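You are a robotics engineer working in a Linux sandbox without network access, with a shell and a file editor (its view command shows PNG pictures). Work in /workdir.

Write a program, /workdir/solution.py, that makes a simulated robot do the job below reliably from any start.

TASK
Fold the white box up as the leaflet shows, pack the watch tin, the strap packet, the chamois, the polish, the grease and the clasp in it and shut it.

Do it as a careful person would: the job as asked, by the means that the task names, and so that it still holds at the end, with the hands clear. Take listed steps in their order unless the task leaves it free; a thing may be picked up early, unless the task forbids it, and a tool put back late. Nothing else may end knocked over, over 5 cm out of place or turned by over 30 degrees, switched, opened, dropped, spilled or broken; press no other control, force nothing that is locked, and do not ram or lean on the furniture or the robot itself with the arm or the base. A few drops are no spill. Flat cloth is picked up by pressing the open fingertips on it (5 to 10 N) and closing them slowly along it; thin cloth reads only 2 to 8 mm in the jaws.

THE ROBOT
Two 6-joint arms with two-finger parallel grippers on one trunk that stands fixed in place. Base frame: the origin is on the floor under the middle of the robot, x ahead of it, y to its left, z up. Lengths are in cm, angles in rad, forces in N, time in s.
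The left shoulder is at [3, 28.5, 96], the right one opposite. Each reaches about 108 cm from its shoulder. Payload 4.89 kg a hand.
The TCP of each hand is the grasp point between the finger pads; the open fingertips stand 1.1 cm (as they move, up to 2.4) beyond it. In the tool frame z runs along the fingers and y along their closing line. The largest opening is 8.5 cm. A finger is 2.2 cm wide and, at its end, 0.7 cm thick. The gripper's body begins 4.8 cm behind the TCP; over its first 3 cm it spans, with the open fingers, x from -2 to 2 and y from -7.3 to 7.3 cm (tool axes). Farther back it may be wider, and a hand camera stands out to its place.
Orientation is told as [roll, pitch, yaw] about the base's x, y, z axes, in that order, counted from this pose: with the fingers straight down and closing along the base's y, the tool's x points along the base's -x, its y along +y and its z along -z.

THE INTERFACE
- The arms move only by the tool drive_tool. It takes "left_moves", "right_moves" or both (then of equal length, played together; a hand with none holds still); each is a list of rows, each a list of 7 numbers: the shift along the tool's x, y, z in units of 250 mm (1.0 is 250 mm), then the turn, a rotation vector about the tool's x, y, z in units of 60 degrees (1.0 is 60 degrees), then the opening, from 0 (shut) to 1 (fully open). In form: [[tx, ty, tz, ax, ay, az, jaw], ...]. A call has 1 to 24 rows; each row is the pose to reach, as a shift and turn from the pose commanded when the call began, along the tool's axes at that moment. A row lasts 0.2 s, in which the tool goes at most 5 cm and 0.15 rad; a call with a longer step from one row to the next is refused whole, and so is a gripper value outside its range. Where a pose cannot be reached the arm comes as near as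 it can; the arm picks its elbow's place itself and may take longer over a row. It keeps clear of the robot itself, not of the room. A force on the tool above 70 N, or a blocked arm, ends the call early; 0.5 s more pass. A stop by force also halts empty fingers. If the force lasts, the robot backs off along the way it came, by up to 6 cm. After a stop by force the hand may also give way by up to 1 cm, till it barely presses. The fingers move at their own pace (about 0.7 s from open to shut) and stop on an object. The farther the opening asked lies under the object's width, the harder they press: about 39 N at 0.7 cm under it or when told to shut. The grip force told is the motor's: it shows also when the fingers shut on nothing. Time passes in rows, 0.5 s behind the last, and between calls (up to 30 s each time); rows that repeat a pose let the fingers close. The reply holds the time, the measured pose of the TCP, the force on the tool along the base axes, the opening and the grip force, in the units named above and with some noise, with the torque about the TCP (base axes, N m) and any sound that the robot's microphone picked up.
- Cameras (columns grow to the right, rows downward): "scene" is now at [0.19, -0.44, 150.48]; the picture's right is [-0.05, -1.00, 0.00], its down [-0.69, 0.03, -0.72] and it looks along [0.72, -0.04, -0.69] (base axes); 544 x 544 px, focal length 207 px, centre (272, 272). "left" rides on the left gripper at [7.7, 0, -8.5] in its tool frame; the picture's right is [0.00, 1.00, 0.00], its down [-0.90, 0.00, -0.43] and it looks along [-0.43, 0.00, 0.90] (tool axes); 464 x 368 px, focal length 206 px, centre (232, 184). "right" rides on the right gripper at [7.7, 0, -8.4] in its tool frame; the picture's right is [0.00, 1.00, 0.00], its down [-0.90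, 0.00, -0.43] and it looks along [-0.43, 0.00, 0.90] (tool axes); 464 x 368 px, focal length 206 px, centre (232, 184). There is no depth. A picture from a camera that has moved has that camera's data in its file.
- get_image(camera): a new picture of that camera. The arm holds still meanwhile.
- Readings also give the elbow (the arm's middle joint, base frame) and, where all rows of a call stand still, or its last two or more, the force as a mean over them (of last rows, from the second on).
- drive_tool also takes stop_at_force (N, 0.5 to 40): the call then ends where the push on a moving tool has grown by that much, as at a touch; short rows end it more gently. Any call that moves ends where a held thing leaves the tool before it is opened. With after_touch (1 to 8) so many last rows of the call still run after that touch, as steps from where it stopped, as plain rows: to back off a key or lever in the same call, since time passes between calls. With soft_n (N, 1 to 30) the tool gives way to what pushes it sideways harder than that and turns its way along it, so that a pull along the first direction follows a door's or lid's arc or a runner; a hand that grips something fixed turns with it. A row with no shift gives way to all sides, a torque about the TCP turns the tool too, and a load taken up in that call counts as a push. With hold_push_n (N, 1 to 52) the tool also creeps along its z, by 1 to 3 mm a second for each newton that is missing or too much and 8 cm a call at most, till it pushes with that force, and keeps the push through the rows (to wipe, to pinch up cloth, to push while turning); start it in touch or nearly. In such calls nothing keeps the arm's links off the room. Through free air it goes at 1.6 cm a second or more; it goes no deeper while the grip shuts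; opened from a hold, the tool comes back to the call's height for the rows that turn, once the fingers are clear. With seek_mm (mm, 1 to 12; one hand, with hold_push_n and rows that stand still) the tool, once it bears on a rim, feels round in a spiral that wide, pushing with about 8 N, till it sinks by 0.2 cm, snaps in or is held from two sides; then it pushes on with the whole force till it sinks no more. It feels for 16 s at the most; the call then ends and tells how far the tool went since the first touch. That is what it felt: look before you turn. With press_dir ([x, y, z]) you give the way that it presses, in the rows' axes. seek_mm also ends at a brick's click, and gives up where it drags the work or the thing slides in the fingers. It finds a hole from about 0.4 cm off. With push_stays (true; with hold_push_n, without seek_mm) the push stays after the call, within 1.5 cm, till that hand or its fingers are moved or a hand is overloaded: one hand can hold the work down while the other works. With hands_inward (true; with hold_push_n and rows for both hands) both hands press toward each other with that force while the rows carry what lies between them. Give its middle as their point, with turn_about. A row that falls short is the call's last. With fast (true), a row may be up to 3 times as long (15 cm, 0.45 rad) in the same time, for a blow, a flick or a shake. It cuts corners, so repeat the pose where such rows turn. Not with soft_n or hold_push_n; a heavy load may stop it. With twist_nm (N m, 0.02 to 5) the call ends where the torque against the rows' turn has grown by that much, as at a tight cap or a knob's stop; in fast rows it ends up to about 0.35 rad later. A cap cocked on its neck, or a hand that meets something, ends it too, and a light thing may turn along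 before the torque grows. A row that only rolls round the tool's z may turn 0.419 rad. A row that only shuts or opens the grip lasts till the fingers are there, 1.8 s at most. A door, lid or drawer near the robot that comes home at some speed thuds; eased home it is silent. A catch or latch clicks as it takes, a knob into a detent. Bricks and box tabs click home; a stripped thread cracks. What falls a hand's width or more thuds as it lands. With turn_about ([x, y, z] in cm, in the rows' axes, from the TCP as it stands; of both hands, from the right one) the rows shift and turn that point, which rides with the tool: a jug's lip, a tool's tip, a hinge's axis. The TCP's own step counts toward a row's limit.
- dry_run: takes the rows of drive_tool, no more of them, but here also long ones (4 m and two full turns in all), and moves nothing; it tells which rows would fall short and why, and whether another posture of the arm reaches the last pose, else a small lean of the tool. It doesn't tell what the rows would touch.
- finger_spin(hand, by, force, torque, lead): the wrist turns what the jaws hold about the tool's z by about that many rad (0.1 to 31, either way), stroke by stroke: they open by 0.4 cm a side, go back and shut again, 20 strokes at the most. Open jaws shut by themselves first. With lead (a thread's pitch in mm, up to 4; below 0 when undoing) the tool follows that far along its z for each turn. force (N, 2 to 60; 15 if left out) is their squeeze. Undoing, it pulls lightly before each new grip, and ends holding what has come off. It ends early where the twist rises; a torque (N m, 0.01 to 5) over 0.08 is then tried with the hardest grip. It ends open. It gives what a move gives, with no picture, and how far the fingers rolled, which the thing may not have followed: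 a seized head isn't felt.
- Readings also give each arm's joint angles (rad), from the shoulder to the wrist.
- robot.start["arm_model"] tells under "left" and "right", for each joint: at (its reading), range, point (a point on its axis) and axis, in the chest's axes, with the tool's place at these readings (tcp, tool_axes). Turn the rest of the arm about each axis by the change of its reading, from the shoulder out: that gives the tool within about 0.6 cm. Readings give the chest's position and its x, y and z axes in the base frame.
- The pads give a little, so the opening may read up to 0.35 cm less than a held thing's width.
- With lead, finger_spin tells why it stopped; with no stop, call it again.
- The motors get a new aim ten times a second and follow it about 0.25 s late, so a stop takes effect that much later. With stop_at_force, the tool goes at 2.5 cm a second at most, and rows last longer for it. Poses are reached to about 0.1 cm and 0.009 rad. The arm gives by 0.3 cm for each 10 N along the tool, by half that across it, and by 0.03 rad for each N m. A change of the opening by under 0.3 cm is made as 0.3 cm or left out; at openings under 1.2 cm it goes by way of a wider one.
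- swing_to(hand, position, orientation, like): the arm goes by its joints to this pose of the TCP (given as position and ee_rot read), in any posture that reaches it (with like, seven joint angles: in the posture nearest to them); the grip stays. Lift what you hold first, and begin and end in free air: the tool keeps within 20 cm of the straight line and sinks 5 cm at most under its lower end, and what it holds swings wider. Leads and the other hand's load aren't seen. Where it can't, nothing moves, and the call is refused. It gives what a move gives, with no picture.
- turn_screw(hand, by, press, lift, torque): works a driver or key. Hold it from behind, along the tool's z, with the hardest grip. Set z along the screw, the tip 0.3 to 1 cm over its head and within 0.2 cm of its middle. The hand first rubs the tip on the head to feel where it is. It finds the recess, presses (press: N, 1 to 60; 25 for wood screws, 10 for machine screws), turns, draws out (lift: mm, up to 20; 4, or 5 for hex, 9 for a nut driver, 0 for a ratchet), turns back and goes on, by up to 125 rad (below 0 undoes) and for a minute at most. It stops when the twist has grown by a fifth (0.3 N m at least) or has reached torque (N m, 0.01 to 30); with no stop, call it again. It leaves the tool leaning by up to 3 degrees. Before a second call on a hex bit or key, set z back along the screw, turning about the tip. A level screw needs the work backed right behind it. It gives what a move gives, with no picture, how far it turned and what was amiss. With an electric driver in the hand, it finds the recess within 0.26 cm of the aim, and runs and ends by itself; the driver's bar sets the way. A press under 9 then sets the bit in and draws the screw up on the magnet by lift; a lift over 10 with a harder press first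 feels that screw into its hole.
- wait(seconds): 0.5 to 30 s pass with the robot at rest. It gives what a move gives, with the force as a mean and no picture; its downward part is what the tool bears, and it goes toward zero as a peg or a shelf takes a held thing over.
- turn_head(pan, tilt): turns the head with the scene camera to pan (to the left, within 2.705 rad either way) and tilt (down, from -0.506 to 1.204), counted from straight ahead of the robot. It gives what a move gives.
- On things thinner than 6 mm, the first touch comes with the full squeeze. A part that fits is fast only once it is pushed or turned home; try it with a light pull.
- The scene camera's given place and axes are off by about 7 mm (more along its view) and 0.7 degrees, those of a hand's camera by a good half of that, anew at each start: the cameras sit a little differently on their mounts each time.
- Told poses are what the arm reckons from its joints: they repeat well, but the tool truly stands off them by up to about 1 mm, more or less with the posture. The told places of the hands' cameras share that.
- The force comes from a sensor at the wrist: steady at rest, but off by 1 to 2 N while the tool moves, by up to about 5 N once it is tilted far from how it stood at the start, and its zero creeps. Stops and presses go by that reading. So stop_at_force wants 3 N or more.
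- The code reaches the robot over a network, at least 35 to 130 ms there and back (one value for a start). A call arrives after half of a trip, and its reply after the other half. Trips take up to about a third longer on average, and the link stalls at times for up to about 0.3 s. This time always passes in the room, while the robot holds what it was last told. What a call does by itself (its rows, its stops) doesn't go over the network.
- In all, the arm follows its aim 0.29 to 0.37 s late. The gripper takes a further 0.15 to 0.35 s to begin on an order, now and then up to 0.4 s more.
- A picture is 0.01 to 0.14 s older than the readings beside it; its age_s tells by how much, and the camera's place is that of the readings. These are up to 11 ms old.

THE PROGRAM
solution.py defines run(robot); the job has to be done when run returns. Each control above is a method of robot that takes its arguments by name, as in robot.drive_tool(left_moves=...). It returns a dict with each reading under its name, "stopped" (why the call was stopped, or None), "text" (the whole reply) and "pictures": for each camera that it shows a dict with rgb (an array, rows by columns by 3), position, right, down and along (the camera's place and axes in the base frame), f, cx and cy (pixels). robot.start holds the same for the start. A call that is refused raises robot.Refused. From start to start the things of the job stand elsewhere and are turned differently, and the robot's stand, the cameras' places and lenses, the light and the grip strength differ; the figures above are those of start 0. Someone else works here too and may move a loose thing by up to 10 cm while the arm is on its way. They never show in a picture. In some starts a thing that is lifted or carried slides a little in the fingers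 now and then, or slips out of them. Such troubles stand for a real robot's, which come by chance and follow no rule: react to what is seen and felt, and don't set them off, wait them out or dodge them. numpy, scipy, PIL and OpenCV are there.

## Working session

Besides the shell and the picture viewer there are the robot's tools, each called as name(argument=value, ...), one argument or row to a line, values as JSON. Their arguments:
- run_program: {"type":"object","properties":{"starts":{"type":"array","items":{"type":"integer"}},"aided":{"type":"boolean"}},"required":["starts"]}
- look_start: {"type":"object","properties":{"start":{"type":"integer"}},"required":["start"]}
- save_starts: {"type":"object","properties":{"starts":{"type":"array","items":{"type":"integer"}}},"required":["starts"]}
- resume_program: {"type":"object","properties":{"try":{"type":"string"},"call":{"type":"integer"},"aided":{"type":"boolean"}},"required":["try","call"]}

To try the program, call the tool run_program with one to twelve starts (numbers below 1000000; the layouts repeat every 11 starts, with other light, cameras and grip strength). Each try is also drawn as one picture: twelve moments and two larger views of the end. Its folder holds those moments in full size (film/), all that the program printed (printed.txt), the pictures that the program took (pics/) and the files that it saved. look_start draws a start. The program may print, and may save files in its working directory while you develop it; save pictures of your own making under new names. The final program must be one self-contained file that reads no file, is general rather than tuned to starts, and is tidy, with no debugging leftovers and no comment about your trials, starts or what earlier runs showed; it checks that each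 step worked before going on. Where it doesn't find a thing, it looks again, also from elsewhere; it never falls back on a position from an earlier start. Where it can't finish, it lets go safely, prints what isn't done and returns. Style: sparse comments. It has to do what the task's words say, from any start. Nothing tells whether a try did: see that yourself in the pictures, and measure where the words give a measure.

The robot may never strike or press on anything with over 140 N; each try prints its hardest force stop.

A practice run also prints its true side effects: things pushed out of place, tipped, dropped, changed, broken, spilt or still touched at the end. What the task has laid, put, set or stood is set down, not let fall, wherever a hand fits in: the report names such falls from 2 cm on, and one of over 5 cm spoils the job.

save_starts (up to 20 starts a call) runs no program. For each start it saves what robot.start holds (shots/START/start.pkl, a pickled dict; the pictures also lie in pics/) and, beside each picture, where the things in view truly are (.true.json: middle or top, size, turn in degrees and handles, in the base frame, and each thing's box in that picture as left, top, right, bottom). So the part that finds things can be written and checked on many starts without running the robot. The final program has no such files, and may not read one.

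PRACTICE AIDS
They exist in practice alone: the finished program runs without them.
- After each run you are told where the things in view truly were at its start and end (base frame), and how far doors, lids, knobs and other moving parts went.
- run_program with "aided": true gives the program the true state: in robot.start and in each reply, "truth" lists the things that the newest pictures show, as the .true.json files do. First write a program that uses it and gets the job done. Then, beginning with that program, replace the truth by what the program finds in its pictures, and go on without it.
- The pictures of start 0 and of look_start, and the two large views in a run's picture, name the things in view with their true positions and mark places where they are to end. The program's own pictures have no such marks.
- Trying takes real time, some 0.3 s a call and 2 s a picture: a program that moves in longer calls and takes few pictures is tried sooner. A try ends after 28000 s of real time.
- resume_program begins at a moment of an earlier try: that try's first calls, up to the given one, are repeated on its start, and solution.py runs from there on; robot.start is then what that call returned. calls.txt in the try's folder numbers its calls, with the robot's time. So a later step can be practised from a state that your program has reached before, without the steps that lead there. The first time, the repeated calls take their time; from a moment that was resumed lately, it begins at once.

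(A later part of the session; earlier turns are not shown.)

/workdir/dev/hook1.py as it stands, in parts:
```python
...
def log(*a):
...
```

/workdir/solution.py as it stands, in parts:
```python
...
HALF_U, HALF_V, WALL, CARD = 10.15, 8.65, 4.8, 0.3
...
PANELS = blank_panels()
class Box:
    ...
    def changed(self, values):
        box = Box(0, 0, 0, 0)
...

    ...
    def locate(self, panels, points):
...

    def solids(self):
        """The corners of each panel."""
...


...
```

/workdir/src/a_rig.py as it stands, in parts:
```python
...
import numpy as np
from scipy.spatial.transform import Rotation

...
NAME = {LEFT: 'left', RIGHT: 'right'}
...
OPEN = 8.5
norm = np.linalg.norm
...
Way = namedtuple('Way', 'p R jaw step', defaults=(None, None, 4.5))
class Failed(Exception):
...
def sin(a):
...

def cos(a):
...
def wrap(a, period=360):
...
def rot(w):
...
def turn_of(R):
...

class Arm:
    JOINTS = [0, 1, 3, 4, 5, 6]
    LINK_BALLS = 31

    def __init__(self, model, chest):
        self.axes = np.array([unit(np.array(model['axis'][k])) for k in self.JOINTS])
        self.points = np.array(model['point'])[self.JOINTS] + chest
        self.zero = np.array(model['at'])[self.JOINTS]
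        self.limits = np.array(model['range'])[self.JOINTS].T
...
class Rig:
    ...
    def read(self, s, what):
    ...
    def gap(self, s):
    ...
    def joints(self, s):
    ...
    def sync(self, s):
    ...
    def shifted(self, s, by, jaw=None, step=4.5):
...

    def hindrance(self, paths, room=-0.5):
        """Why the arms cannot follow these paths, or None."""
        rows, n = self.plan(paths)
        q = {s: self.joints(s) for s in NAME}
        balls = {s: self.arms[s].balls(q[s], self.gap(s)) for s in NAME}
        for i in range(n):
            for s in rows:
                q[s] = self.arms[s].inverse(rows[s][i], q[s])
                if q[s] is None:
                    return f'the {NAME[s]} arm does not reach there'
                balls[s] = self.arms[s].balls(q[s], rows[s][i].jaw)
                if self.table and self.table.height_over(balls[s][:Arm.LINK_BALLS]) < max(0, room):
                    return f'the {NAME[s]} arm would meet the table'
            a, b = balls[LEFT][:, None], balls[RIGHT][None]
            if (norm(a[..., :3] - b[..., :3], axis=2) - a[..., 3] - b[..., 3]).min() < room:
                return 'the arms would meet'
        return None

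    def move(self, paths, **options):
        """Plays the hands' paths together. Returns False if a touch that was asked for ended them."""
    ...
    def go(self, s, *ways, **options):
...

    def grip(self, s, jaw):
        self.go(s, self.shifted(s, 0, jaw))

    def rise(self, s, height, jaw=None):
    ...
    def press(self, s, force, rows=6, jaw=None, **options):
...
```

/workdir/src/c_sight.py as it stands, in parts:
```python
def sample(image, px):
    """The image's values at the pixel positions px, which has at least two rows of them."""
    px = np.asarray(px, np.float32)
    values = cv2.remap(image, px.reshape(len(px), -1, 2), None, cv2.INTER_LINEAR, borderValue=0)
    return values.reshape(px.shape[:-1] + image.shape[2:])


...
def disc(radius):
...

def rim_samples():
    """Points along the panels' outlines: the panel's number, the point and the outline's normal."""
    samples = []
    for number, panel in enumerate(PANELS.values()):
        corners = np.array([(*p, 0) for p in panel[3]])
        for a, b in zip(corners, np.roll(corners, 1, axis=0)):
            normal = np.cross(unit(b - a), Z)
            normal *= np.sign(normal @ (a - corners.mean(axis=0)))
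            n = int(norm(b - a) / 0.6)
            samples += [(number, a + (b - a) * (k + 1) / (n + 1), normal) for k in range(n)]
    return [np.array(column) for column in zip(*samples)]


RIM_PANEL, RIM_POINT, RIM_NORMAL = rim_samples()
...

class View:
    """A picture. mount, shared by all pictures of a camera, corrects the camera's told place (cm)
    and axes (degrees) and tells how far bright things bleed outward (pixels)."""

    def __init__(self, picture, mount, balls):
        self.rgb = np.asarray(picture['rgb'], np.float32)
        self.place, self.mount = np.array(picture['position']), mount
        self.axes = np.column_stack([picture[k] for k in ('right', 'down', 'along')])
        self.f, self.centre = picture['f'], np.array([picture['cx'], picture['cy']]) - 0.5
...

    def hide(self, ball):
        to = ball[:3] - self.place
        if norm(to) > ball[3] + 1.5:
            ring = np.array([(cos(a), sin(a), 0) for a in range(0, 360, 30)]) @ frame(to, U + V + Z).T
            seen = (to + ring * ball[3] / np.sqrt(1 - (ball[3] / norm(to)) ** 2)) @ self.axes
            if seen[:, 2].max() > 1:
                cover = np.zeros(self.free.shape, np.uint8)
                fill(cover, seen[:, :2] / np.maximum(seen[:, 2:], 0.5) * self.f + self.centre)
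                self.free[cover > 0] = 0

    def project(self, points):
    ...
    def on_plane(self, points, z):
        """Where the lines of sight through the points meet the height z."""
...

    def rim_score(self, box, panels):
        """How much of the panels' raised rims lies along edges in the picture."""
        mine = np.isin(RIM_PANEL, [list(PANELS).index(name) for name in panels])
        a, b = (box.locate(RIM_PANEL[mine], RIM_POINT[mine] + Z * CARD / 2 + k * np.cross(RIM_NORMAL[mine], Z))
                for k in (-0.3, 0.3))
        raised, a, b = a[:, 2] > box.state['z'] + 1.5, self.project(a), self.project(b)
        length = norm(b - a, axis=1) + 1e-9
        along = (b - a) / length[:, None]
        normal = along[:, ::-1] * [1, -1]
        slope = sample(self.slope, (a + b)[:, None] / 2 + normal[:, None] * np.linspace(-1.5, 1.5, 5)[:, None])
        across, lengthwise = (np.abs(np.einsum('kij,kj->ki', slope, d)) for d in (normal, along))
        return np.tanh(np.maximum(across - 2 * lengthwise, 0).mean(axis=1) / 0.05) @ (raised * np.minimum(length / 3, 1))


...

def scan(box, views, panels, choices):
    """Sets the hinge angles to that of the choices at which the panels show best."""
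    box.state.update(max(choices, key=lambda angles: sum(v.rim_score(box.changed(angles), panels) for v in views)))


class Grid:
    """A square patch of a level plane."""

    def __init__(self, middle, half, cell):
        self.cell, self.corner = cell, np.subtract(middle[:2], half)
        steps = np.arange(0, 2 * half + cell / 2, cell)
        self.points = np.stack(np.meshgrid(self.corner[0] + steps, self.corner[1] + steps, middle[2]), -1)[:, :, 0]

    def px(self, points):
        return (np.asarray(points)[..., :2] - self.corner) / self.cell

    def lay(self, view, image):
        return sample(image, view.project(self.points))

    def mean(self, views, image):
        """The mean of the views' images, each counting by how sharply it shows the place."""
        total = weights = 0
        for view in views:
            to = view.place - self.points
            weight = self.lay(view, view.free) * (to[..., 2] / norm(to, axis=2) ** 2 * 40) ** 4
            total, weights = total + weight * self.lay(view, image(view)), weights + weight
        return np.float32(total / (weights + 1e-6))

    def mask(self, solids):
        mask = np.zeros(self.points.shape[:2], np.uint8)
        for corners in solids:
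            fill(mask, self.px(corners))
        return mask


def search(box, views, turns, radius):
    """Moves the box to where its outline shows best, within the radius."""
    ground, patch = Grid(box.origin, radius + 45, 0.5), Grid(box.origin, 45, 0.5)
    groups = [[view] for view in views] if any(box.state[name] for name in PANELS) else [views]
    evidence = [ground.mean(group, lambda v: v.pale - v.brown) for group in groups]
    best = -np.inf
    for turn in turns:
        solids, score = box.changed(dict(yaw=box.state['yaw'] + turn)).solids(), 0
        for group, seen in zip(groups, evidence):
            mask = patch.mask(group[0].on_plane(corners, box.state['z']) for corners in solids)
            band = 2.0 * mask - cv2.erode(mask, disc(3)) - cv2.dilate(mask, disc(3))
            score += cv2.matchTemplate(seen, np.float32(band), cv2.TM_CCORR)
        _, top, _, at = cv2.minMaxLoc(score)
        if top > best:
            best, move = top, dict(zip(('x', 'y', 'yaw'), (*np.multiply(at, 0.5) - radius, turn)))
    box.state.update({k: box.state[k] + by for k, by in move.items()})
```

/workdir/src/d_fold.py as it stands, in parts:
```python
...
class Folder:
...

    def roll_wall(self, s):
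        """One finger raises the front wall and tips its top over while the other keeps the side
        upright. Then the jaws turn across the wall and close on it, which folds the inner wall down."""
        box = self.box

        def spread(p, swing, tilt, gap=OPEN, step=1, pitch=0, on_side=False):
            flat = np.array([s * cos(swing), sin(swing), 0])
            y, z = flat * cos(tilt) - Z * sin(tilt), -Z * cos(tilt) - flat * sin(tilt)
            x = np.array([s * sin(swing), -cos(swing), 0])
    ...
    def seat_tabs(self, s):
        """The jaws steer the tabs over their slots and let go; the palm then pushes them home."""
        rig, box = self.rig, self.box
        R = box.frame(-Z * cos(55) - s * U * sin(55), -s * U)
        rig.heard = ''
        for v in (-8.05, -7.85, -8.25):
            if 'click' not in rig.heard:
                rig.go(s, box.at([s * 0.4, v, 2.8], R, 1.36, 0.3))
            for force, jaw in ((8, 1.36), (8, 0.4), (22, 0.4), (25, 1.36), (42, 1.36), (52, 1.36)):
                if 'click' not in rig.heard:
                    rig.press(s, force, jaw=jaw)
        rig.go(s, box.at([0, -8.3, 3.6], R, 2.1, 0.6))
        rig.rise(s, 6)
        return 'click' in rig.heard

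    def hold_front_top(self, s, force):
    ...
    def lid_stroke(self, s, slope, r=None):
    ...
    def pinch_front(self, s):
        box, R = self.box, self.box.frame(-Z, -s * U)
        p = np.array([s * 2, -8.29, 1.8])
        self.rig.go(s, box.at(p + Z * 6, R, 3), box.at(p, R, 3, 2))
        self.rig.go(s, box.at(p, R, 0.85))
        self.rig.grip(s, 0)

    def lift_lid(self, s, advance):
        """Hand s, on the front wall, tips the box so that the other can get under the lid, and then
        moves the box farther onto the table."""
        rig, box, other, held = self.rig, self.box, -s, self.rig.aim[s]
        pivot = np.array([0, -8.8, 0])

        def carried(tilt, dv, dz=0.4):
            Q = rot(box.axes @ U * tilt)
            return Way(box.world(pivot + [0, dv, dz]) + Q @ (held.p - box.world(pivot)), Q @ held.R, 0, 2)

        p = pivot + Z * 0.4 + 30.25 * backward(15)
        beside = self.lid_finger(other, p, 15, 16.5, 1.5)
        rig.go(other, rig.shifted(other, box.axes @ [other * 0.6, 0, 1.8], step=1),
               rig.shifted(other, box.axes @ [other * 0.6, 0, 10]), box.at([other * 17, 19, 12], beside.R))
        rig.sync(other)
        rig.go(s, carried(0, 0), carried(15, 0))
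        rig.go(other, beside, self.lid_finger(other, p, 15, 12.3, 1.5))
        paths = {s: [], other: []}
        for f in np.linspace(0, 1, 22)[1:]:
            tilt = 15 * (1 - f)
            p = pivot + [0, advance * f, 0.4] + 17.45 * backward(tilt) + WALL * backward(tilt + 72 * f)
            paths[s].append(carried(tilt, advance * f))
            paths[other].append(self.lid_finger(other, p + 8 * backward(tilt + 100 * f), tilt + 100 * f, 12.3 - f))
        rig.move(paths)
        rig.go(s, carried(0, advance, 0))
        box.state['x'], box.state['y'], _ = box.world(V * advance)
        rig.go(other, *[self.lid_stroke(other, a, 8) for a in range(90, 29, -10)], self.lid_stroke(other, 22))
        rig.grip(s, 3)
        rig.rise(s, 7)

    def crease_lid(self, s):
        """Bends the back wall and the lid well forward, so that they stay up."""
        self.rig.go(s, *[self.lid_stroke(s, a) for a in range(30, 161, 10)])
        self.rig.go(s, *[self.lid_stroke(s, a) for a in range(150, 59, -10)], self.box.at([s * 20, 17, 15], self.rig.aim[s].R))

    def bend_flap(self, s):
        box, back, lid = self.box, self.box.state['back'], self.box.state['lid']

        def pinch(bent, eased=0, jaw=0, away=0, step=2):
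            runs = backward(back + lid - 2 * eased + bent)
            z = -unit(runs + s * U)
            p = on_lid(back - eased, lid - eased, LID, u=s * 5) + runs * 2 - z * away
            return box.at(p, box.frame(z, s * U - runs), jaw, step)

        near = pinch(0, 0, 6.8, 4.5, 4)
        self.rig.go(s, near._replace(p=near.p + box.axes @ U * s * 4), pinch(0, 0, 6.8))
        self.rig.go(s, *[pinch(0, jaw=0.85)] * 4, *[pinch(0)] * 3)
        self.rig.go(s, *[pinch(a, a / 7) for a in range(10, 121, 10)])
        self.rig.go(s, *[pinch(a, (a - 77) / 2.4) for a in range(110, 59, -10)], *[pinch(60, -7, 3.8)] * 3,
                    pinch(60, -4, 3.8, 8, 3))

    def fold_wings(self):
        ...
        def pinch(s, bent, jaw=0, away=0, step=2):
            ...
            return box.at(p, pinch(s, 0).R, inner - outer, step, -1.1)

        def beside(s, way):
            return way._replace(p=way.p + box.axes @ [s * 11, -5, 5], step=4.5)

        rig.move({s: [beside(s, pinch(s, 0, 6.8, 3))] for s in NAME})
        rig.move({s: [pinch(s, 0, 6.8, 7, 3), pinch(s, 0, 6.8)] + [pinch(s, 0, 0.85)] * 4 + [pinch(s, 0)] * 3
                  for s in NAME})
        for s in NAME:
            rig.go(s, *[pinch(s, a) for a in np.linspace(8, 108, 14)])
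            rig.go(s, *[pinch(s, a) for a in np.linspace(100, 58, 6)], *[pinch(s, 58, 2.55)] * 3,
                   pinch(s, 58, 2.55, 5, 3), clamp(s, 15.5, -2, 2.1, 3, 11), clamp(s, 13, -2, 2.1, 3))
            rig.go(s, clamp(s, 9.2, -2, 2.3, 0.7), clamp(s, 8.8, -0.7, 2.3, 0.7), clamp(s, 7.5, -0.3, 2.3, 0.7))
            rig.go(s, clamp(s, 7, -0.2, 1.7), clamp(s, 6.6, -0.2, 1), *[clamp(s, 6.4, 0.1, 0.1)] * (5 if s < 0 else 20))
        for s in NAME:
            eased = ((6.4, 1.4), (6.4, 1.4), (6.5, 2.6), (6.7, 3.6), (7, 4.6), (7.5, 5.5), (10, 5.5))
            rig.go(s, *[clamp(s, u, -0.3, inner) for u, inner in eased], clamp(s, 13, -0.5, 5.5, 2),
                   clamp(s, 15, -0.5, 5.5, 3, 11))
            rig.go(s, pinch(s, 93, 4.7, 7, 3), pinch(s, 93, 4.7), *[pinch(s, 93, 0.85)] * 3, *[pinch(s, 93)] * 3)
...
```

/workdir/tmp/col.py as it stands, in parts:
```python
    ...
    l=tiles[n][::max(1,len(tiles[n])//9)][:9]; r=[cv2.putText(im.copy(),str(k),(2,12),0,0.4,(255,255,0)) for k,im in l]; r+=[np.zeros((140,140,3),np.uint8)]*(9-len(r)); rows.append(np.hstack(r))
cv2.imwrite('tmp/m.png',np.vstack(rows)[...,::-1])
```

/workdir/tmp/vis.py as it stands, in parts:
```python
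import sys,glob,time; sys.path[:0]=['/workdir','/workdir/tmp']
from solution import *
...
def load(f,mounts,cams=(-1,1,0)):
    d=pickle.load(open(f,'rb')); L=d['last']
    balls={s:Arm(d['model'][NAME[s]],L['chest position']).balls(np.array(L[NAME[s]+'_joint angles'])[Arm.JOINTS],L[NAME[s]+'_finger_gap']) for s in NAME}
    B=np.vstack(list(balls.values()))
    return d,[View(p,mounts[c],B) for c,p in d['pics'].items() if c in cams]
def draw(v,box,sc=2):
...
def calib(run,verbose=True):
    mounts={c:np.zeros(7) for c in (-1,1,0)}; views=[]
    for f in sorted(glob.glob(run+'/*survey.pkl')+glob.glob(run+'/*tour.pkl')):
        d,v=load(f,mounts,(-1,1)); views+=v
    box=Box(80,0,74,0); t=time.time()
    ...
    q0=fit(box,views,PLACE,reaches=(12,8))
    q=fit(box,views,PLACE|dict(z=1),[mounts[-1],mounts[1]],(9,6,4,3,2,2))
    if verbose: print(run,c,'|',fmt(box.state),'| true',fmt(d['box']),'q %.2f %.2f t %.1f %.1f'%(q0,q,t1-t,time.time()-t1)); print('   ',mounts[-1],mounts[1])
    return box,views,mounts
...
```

```bash
cd /workdir; python3 - <<'E'
s=open('src/c_sight.py').read()
a=s.index("class View:"); b=s.index("    def hide(")
s=s[:a]+'''class Camera:
    """mount corrects a camera's told place (cm) and axes (degrees) and tells how far bright things
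    bleed outward (pixels). wood is the colour in which it shows the table."""

    def __init__(self):
        self.mount, self.wood = np.zeros(7), None


class View:
    """A picture, with the robot's own parts masked out and its tints counted from the table's."""

    def __init__(self, picture, camera, balls):
        rgb = np.asarray(picture['rgb'], np.float32)
        self.place, self.mount = np.array(picture['position']), camera.mount
        self.axes = np.column_stack([picture[k] for k in ('right', 'down', 'along')])
        self.f, self.centre = picture['f'], np.array([picture['cx'], picture['cy']]) - 0.5
        self.free = np.ones(rgb.shape[:2], np.float32)
        for ball in balls:
            self.hide(ball)
        light = np.log(cv2.GaussianBlur(rgb, (0, 0), 0.7) + 5)
        if camera.wood is None:
            camera.wood = np.median(light[np.abs(light[..., 0] - light[..., 2] - 0.55) < 0.25], axis=0)
        red, green, blue = cv2.split(light - camera.wood)
        self.red, self.yellow, self.light, self.blue = red - green, green - blue, green, rgb[..., 2].copy()
        self.slope = np.dstack(np.gradient(blue)[::-1]) * self.free[..., None]
        self.brown = ramp(red - blue, -0.27, -0.15) * self.free
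        self.pale = ramp(blue, -0.25, 0.1) * (self.free - self.brown)

'''+s[b:]
s=s.replace('''def rim_samples():''','''def ramp(x, zero, one):
    return np.clip((x - zero) / (one - zero), 0, 1)


def rim_samples():''')
s=s.replace('''    def rim_score(self, box, panels):
        """How much of the panels' raised rims lies along edges in the picture."""
        mine = np.isin(RIM_PANEL, [list(PANELS).index(name) for name in panels])
''','''    def contrast(self, box):
        """How much of the outline has card inside it and table outside."""
        edges = self.outline(box)
        line = edges.px[:, None] + edges.normal[:, None] * np.array([-5, -2.5, 2.5, 5])[:, None]
        return np.sum(sample(self.pale - self.brown, line) @ [1, 1, -1, -1]) if len(line) else 0

    def rim_score(self, box, panel):
        """How much of the panel's upper rim lies along edges in the picture."""
        mine = RIM_PANEL == list(PANELS).index(panel)
''').replace('''        raised, a, b = a[:, 2] > box.state['z'] + 1.5, self.project(a), self.project(b)
''','''        height, a, b = a[:, 2] - box.state['z'], self.project(a), self.project(b)
''').replace('''        return np.tanh(np.maximum(across - 2 * lengthwise, 0).mean(axis=1) / 0.05) @ (raised * np.minimum(length / 3, 1))
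''','''        weight = (height > 0.4 * height.max()) * np.minimum(length / 3, 1)
        return np.tanh(np.maximum(across - 2 * lengthwise, 0).mean(axis=1) / 0.05) @ weight
''')
a=s.index("def scan("); b=s.index("class Grid")
s=s[:a]+'''def measure(box, views, panel, angles):
    """Sets the panel to that of the angles at which it shows best."""
    box.state[panel] = max(angles, key=lambda a: sum(v.rim_score(box.changed({panel: a}), panel) for v in views))


def measure_lid(box, views):
    choices = [dict(back=back, lid=lid) for back in range(0, 96, 5) for lid in range(0, 101, 5)
               if -50 < back - lid < 70]
    box.state |= max(choices, key=lambda angles: sum(v.contrast(box.changed(angles)) for v in views))


'''+s[b:]
s=s.replace('''    """Moves the box to where its outline shows best, within the radius."""''','''    """Moves the box to where its outline shows best, within the radius, and tells how well."""''')
s=s.replace('''for k, by in move.items()})''','''for k, by in move.items()})
    return best''')
s=s.replace('''    """The image's values at the pixel positions px, which has at least two rows of them."""''','''    """The image's values at the pixel positions px."""''')
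open('src/c_sight.py','w').write(s)

s=open('src/a_rig.py').read()
s=s.replace('''    def hindrance(self, paths, room=-0.5):
        """Why the arms cannot follow these paths, or None."""''','''    def balls(self):
        return {s: self.arms[s].balls(self.joints(s), self.gap(s)) for s in NAME}

    def hindrance(self, paths, room=-0.5, obstacles=None):
        """Why the arms cannot follow these paths, or None."""''')
s=s.replace('''        q = {s: self.joints(s) for s in NAME}
        balls = {s: self.arms[s].balls(q[s], self.gap(s)) for s in NAME}
''','''        q, balls = {s: self.joints(s) for s in NAME}, self.balls()
''')
s=s.replace('''arm would meet the table'
''','''arm would meet the table'
                if obstacles and clearance(balls[s], obstacles) < -0.5:
                    return f'something is in the way of the {NAME[s]} arm'
''')
s=s.replace('''class Arm:''','''def clearance(balls, obstacles):
    return np.min(obstacles.query(balls[:, :3])[0] - balls[:, 3])


class Arm:''')
s=s.replace('''    def grip(self, s, jaw):''','''    def route(self, s, way, obstacles=None, then=()):
        """Waypoints through free air to the way, or None. The wrist may have to turn the long way round."""
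        here, turn = self.aim[s], turn_of(way.R @ self.aim[s].R.T)[2]
        for lift in (0, 12):
            for by in (turn / 2, turn / 2 - np.sign(turn) * 180):
                ways = [Way((here.p + way.p) / 2 + Z * lift, rot(Z * by) @ here.R, way.jaw), way, *then]
                if not self.hindrance({s: ways}, 1, obstacles):
                    return ways[:2]
        return None

    def grip(self, s, jaw):''')
s=s.replace("from scipy.spatial.transform","from scipy.spatial import KDTree\nfrom scipy.spatial.transform")
open('src/a_rig.py','w').write(s)

s=open('src/d_fold.py').read()
s=s.replace('''        rig.go(other, rig.shifted(other, box.axes @ [other * 0.6, 0, 1.8], step=1),
               rig.shifted(other, box.axes @ [other * 0.6, 0, 10]), box.at([other * 17, 19, 12], beside.R))
        rig.sync(other)
''','''        rig.go(other, box.at([other * 19, 19, 12], beside.R))
''')
s=s.replace('''    def roll_wall(self, s):''','''    def unbrace(self, s):
        out = self.box.axes @ U * s * 0.6
        self.rig.go(s, self.rig.shifted(s, out + Z * 1.8, step=1), self.rig.shifted(s, out + Z * 10))
        self.rig.sync(s)

    def roll_wall(self, s):''')
s=s.replace('''            if 'click' not in rig.heard:
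                rig.go(s, box.at([s * 0.4, v, 2.8], R, 1.36, 0.3))
            for force, jaw in ((8, 1.36), (8, 0.4), (22, 0.4), (25, 1.36), (42, 1.36), (52, 1.36)):
                if 'click' not in rig.heard:
                    rig.press(s, force, jaw=jaw)
''','''            rig.go(s, box.at([s * 0.4, v, 2.8], R, 1.36, 0.3))
            for force, jaw in ((8, 1.36), (8, 0.4), (22, 0.4), (25, 1.36), (42, 1.36), (52, 1.36)):
                if rig.heard.count('click') < 2:
                    rig.press(s, force, jaw=jaw)
            if 'click' in rig.heard:
                break
''').replace('''        rig.rise(s, 6)
        return 'click' in rig.heard
''','''        rig.rise(s, 6)
''')
s=s.replace('''        self.rig.go(s, *[self.lid_stroke(s, a) for a in range(150, 59, -10)], self.box.at([s * 20, 17, 15], self.rig.aim[s].R))''','''        self.rig.go(s, *[self.lid_stroke(s, a) for a in range(150, 59, -10)],
                    self.box.at([s * 20, 17, 15], self.rig.aim[s].R))''')
s=s.replace('''        self.rig.go(s, box.at(p, R, 0.85))
        self.rig.grip(s, 0)
''','''        self.rig.go(s, box.at(p, R, 0.85))
        self.rig.grip(s, 0)
        self.expect_card(s, 3)

    def expect_card(self, s, layers=1):
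        if abs(self.rig.gap(s) - layers * CARD) > 0.1 + 0.08 * layers:
            raise Failed(f'the {NAME[s]} hand did not get hold of the card')
''')
s=s.replace('''*[pinch(0)] * 3)
        self.rig.go(s, *[pinch(a, a / 7)''','''*[pinch(0)] * 3)
        self.expect_card(s)
        self.rig.go(s, *[pinch(a, a / 7)''')
s=s.replace('''        for s in NAME:
            rig.go(s, *[pinch(s, a) for a in np.linspace(8, 108, 14)])''','''        for s in NAME:
            self.expect_card(s)
            rig.go(s, *[pinch(s, a) for a in np.linspace(8, 108, 14)])''')
open('src/d_fold.py','w').write(s)
E
cat > src/e_things.py <<'E'


class Table:
    """The table's top, as a rectangle square to the robot, and what stands tall on it."""

    def __init__(self, views, box):
        self.z = box.state['z']
        self.grid = grid = Grid((85, 0, self.z), 70, 0.5)
        card = cv2.dilate(grid.mask(box.solids()), disc(2))
        top = cv2.morphologyEx(np.uint8(grid.mean(views, lambda v: v.brown) > 0.5) | card, cv2.MORPH_OPEN, disc(4))
        parts = cv2.connectedComponents(top)[1]
        rows, columns = np.nonzero(parts == parts[tuple(np.int32(grid.px(box.origin))[::-1])])
        xs = np.array([np.percentile(columns[rows == k], (0, 100)) for k in np.unique(rows)])
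        ys = np.array([np.percentile(rows[columns == k], (0, 100)) for k in np.unique(columns)])
        self.low = grid.corner + grid.cell * (np.array([np.median(xs[:, 0]), np.median(ys[:, 0])]) - 0.5)
        self.high = grid.corner + grid.cell * np.array([np.percentile(xs[:, 1], 75), np.median(ys[:, 1])])
        self.edge = self.low[0]
        bare = np.max([grid.lay(view, view.brown) for view in views], axis=0) > 0.5
        tall = cv2.morphologyEx(np.uint8(self.holds(grid.points, 1) & ~bare & (card == 0)), cv2.MORPH_OPEN, disc(8))
        foot = grid.points[tall > cv2.erode(tall, disc(1))][::2]
        self.tall, self.tall_points = tall, np.vstack([foot + Z * z for z in range(1, 32, 2)])

    def holds(self, points, margin=0):
        return ((points[..., :2] > self.low + margin) & (points[..., :2] < self.high - margin)).all(axis=-1)

    def height_over(self, balls):
        return np.min(np.hypot(np.maximum(0, self.edge - balls[:, 0]), np.maximum(0, balls[:, 2] - self.z)) - balls[:, 3])


class Thing:
    """A packet or, if as long as wide, a round tin. p is the middle of its underside. In the box it
    gets the spot (u, v), with the jaws closing at the heading across."""

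    def __init__(self, name, size, spot, across, colour):
        self.name, self.spot, self.across, self.colour = name, np.array([*spot, CARD]), across, colour
        self.length, self.width, self.height = size
        self.round, self.p, self.yaw = self.length == self.width, None, 0

    def rim(self, yaw, n=12):
        if self.round:
            return np.array([(cos(a), sin(a), 0) for a in np.arange(4 * n) * 90 / n]) * self.width / 2
        corners = np.array([(1, 1, 0), (-1, 1, 0), (-1, -1, 0), (1, -1, 0)]) * [self.length / 2, self.width / 2, 0]
        sides = zip(corners, np.roll(corners, -1, axis=0))
        return np.vstack([np.linspace(a, b, n, endpoint=False) for a, b in sides]) @ rot(Z * yaw).T

    def solid(self):
        return np.vstack([self.p + self.rim(self.yaw) + Z * z for z in (0, self.height)])

    def holds(self):
        """The headings along which the jaws may close, and the width there."""
        if self.round:
            return [(a, self.width) for a in range(0, 360, 15)]
        sizes = ((90, self.width), (270, self.width), (0, self.length), (180, self.length))
        return [(self.yaw + a, size) for a, size in sizes if size < OPEN - 2]

    def find(self, views, around, radius, allowed):
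        """Looks for its colour and the edge of its top face. True if they show."""
        cell = 0.1 if len(views) == 1 else 0.25
        half = np.ceil(self.length / 2 + 2)
        level = around + Z * self.height
        ground, patch = Grid(level, radius + half, cell), Grid(level, half, cell)
        colour = ground.mean(views, self.colour)
        slope = np.gradient(cv2.GaussianBlur(ground.mean(views, lambda v: v.light), (0, 0), 0.8))
        edges = doubled(slope[1] + 1j * slope[0], 0.25 * cell)
        n = len(patch.points) // 2
        allowed, best = allowed(ground.points[n:-n, n:-n]), 0
        for yaw in [0] if self.round else range(0, 180, 3):
            top = level + self.rim(yaw)
            sides = views[0].on_plane(top - Z * self.height, level[2]) if len(views) == 1 else top
            body = patch.mask([np.vstack([top, sides])])
            ring = cv2.dilate(body, disc(1 / cell)) - body
            slope = np.gradient(cv2.GaussianBlur(np.float32(patch.mask([top])), (0, 0), 0.8))
            outline = doubled(slope[1] + 1j * slope[0], 0.3)
            score = cv2.matchTemplate(colour, np.float32(body / body.sum() - ring / ring.sum()), cv2.TM_CCORR)
            score += cv2.matchTemplate(edges, outline / norm(outline, axis=2).sum(), cv2.TM_CCORR) / 2
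            _, top, _, at = cv2.minMaxLoc(cv2.GaussianBlur(score, (0, 0), 1) * allowed)
            if top > best:
                best, place = top, (around + [*(np.multiply(at, cell) - radius), 0], yaw)
        self.score = best
        if best > 0.25:
            self.p, self.yaw = place
        return best > 0.25


def doubled(slope, scale):
    """Slopes (as complex numbers) with their headings doubled, so that an edge's polarity drops out."""
    slope = slope ** 2 / (np.abs(slope) ** 2 + scale ** 2)
    return np.float32(np.dstack([slope.real, slope.imag]))


def things_to_pack():
    return [
        Thing('watch tin', (5.4, 5.4, 2.1), (5, -1.9), 90, lambda v: v.pale * ramp(v.light, -0.1, 0.2)),
        Thing('strap packet', (10, 2.8, 1.8), (-3.5, -1), 90,
              lambda v: ramp(v.red, 0.04, 0.09) * ramp(v.red, 0.35, 0.25)),
        Thing('chamois', (6.2, 3.6, 1.7), (-4.2, 4.1), 0, lambda v: ramp(v.yellow, 0.15, 0.35) * ramp(v.red, 0.15, 0.05)),
        Thing('polish', (3.8, 3.8, 1.7), (4.8, 3.4), 0, lambda v: ramp(v.red, 0.25, 0.45)),
        Thing('grease', (3.4, 3.4, 1.7), (-3.8, -4.8), 0, lambda v: ramp(v.red, -0.28, -0.45) * ramp(v.yellow, -0.2, -0.1)),
        Thing('clasp', (4, 2.6, 1.7), (0.2, 3.7), 90, lambda v: ramp(v.yellow, -0.38, -0.55))]
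E
cat > mk.sh <<'E'
#!/bin/sh
cd /workdir; cat src/*.py dev/hook1.py "$@" > solution.py
E
./mk.sh dev/c1.py
python3 - <<'E'
s=open('/workdir/tmp/vis.py').read()
s=s.replace("return d,[View(p,mounts[c],B) for c,p in d['pics'].items() if c in cams]","""vs=[]
    for c,p in d['pics'].items():
        if c in cams: vs.append(View(p,mounts[c],B)); vs[-1].rgb=np.float32(p['rgb'])
    return d,vs""").replace("mounts={c:np.zeros(7) for c in (-1,1,0)}","mounts={c:Camera() for c in (-1,1,0)}").replace("[mounts[-1],mounts[1]]","[mounts[-1].mount,mounts[1].mount]").replace("print('   ',mounts[-1],mounts[1])","print('   ',mounts[-1].mount,mounts[1].mount)")
open('/workdir/tmp/vis.py','w').write(s)
E
cat > tmp/th.py <<'E'
import sys; sys.path[:0]=['/workdir','/workdir/tmp']
from vis import *
ims=[]
for run in sys.argv[1:]:
    box,views,mounts=calib(run); t=time.time(); T=Table(views,box); print(T.low,T.high,time.time()-t)
    d=pickle.load(open(run+'/13_tour.pkl','rb'))
    g=T.grid; im=np.dstack([g.mean(views,lambda v:v.rgb[...,k].copy()) for k in range(3)]); im[T.tall>0]*=(1,0.5,0.5); im=cv2.resize(np.uint8(im),None,fx=2,fy=2)
    card=KDTree(box.locate(RIM_PANEL,RIM_POINT))
    for th in things_to_pack():
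        t=time.time(); ok=th.find(views[:8],np.array([85,0,T.z]),62,lambda p:T.holds(p)&(sample(T.tall,g.px(p))==0)); x=d['truth'].get(th.name)
        print('  ',th.name,ok,'%.2f'%th.score,th.p,x and th.p[:2]-x['centre'][:2],x and wrap(th.yaw-x['yaw'],180),'%.1fs'%(time.time()-t))
        if ok: cv2.polylines(im,[np.int32(g.px(th.solid()[:48])*2)],True,(0,255,0))
    cv2.rectangle(im,tuple(np.int32(g.px(T.low)*2)),tuple(np.int32(g.px(T.high)*2)),(255,255,0)); ims.append(im[:,100:])
cv2.imwrite('tmp/m.png',np.hstack(ims)[...,::-1])
E
python3 tmp/th.py runs/048_start2 runs/048_start7 runs/048_start9
```

```text
runs/048_start2 x=82.50 y=-6.00 z=74.00 yaw=32.00 | x=82.37 y=-6.27 z=74.12 yaw=30.47 | true x=82.40 y=-6.30 z=74.00 yaw=31.00 q 0.65 0.99 t 0.5 0.9
    [-0.21 -0.01  0.39 -0.33 -0.06  0.29 -0.21] [-0.1  -0.32 -0.18 -0.46  0.01 -0.22 -0.17]
[ 64.75 -58.75] [128.5  60.5] 0.24246716499328613
   watch tin True 1.15 [ 78.25 -31.    74.12] [-0.15  0.2 ] 5.0 0.6s
   strap packet True 0.66 [ 79.25 -42.5   74.12] [-0.05  0.1 ] -1.0 1.8s
   chamois True 1.09 [72.75 32.   74.12] [-0.05 -0.1 ] 1.0 2.2s
   polish True 0.50 [ 89.75 -36.25  74.12] [-0.85  0.05] -71.0 0.5s
   grease True 0.53 [82.5  50.5  74.12] [-0.3 -0.2] 53.0 0.5s
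   clasp True 0.85 [78.   39.5  74.12] [-0.2 -0.1] -2.0 1.9s
runs/048_start7 x=80.50 y=-16.50 z=74.00 yaw=20.00 | x=79.96 y=-16.70 z=74.21 yaw=19.69 | true x=80.00 y=-16.50 z=74.00 yaw=19.94 q 0.56 0.99 t 0.4 0.8
    [ 0.18  0.1  -0.13  0.13  0.01  0.39 -0.07] [ 0.01  0.32 -0.7   0.49  0.32 -0.48 -0.31]
[ 59.75 -69.25] [124.   50.5] 0.19856762886047363
   watch tin True 1.15 [ 69.25 -41.    74.21] [-0.05 -0.1 ] 65.0 0.5s
   strap packet True 0.65 [ 88.75 -53.25  74.21] [-0.35  0.05] 1.0 1.7s
   chamois True 1.01 [86.25 20.   74.21] [-0.25 -0.1 ] -1.0 2.2s
   polish True 0.58 [ 93.75 -39.5   74.21] [-0.75 -0.1 ] -37.0 0.5s
   grease True 0.38 [94.25  4.75 74.21] [-0.65 -0.05] 38.0 0.5s
   clasp True 0.84 [84.25 27.   74.21] [-0.35 -0.1 ] 4.0 2.0s
runs/048_start9 x=79.50 y=-11.50 z=74.00 yaw=160.00 | x=79.35 y=-11.51 z=74.09 yaw=160.91 | true x=79.40 y=-11.50 z=74.00 yaw=160.83 q 0.61 0.96 t 0.4 0.8
    [ 0.07 -0.07 -0.18 -0.16  0.01 -0.18 -0.25] [-0.1   0.09 -0.46  0.5  -0.07  0.2  -0.16]
[ 64.25 -68.75] [128.5  50.5] 0.1864783763885498
   watch tin True 1.15 [ 93.5  -42.    74.09] [-0.3 -0.1] 19.0 0.5s
   strap packet True 0.71 [ 78.75 -52.25  74.09] [-0.15  0.25] -1.0 1.6s
   chamois True 1.01 [88.   31.   74.09] [-0.3  0. ] 2.0 2.1s
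   polish True 0.57 [ 97.   -48.75  74.09] [-1.1   0.45] -74.0 0.5s
   grease True 0.49 [107.25  15.5   74.09] [-1.25  0.4 ] -34.0 0.5s
   clasp True 0.89 [69.5  30.75 74.09] [-0.2  -0.05] -1.0 1.9s
```

View /workdir/tmp/m.png

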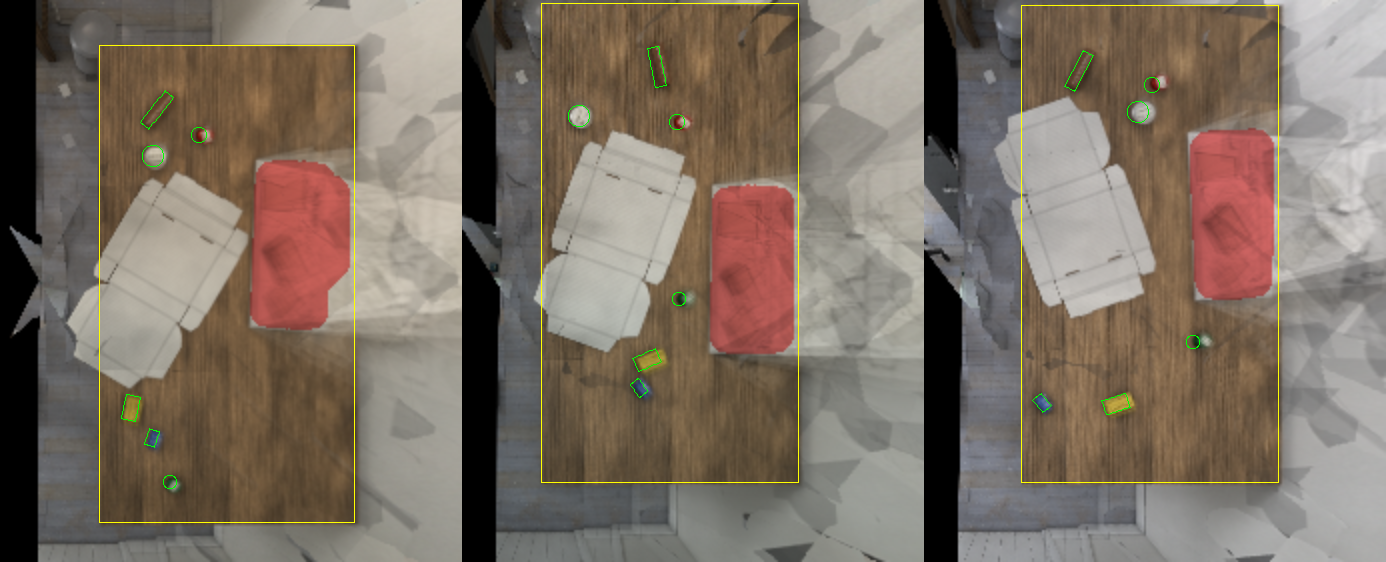

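```bash
cd /workdir; cat > tmp/th2.py <<'E'
import sys; sys.path[:0]=['/workdir','/workdir/tmp']
from vis import *
for run in sys.argv[1:]:
    box,views,mounts=calib(run,False); T=Table(views,box)
    d=pickle.load(open(run+'/13_tour.pkl','rb'))
    xs=np.arange(55,70,0.05); out=[]
    for v in views[:8]:
        for y in (-45,-35,40):
            P=np.stack(np.meshgrid(xs,np.arange(y-3,y+3,0.2),[74.]),-1)[:,:,0]; px=v.project(P)
            if sample(v.free,px).min()<1: continue
            pr=sample(v.red+v.yellow,px).mean(0); lo,hi=pr[:20].mean(),pr[-20:].mean()
            out.append('%.0f:%.1f'%(v.place[0],xs[np.argmax(pr>(lo+hi)/2)]))
    print(run,T.edge,out)
    g=T.grid
    for th in things_to_pack():
        x=d['truth'].get(th.name)
        th.find(views[:8],np.array([85,0,T.z]),62,lambda p:T.holds(p)&(sample(T.tall,g.px(p))==0)&(norm(p[...,:2]-x['centre'][:2],axis=-1)>th.length))
        print('  ',th.name,'%.2f'%th.score,th.p,end=';')
    print()
E
python3 tmp/th2.py runs/048_start2 runs/048_start7 runs/048_start9; grep -o '"name": "[^"]*"' -h shots/2/pics/*scene.true.json | grep -v "white box" | tr '\n' ' '
```

```text
runs/048_start2 64.75 ['64:64.7', '64:64.4', '64:64.5', '62:64.5', '62:64.4', '62:64.4']
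   watch tin 0.47 [102.5    9.5   74.12];   strap packet 0.16 None;   chamois 0.17 None;   polish 0.21 None;   grease 0.24 None;   clasp 0.21 None;
runs/048_start7 59.75 ['64:59.5', '64:59.4', '64:59.6', '62:59.5', '62:59.5', '62:59.6']
   watch tin 0.49 [102.    15.75  74.21];   strap packet 0.17 None;   chamois 0.20 None;   polish 0.21 None;   grease 0.26 [ 93.75 -39.25  74.21];   clasp 0.21 None;
runs/048_start9 64.25 ['64:64.4', '64:64.4', '64:60.3', '62:64.3', '62:64.4', '62:59.3']
   watch tin 0.48 [107.75   2.5   74.09];   strap packet 0.17 None;   chamois 0.22 None;   polish 0.21 None;   grease 0.22 None;   clasp 0.22 None;
"name": "watch tin" "name": "strap packet" "name": "chamois" "name": "polish" "name": "grease" "name": "clasp" "name": "ink pad" "name": "rubber stamp" 
```

```bash
cd /workdir; python3 - <<'E'
import json,glob
J={'watch tin','strap packet','chamois','polish','grease','clasp'}
for k in range(11):
    T={}
    for kk in (k,k+11):
      for f in glob.glob(f'/workdir/shots/{kk}/pics/*.true.json'):
        t=json.load(open(f)); t=t if isinstance(t,list) else t.get('things',t)
        T.update({x['name']:x for x in t})
    print(k,[(n,[round(a) for a in x.get('centre',x.get('top'))]) for n,x in T.items() if n not in J and not n.startswith('white box')], {n[:3]:(*[round(a) for a in x['centre'][:2]],round(x['yaw'])) for n,x in T.items() if n in J})
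E
```

```text
0 [] {'wat': (98, -51, 47), 'str': (83, -53, 75), 'cha': (82, 33, 13), 'pol': (77, -36, -19), 'gre': (94, 29, 21), 'cla': (67, 23, -130)}
1 [] {'wat': (103, -36, 122), 'str': (64, -35, -87), 'cha': (91, 44, -1), 'pol': (84, -30, -79), 'gre': (97, 32, -74), 'cla': (81, 41, 172)}
2 [('ink pad', [34, -86, 77]), ('rubber stamp', [22, -92, 80])] {'wat': (78, -31, -5), 'str': (79, -43, -50), 'cha': (73, 32, -79), 'pol': (91, -36, 71), 'gre': (83, 51, -53), 'cla': (78, 40, -70)}
3 [] {'wat': (98, -44, -96), 'str': (82, -37, 64), 'cha': (96, 24, -155), 'pol': (62, -10, -176), 'gre': (77, 43, 162), 'cla': (76, 30, -126)}
4 [] {'wat': (94, -31, 118), 'str': (76, -36, 7), 'cha': (93, 36, -180), 'pol': (92, -42, 163), 'gre': (70, 37, -24), 'cla': (67, 13, -37)}
5 [] {'wat': (94, -28, -13), 'str': (79, -30, 124), 'cha': (92, 45, 43), 'pol': (70, -30, -115), 'gre': (100, 31, -34), 'cla': (67, 23, 156)}
6 [] {'wat': (74, -40, -82), 'str': (97, -36, -95), 'cha': (81, 47, 127), 'pol': (73, -31, 178), 'gre': (88, 30, 180), 'cla': (70, 30, -81)}
7 [] {'wat': (69, -41, 115), 'str': (89, -53, 77), 'cha': (86, 20, 157), 'pol': (94, -39, 37), 'gre': (95, 5, -38), 'cla': (85, 27, -130)}
8 [] {'wat': (97, -32, -63), 'str': (72, -23, 122), 'cha': (91, 51, 62), 'pol': (66, -38, 45), 'gre': (82, 40, -2), 'cla': (73, 37, -96)}
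9 [('ink pad', [34, -96, 77]), ('rubber stamp', [22, -102, 80])] {'wat': (94, -42, 161), 'str': (79, -52, 118), 'cha': (88, 31, -20), 'pol': (98, -49, -106), 'gre': (108, 15, -146), 'cla': (70, 31, -128)}
10 [] {'wat': (68, -44, -146), 'str': (72, -57, -100), 'cha': (88, 31, -138), 'pol': (65, -55, -154), 'gre': (76, 20, -161), 'cla': (64, 3, 140)}
```

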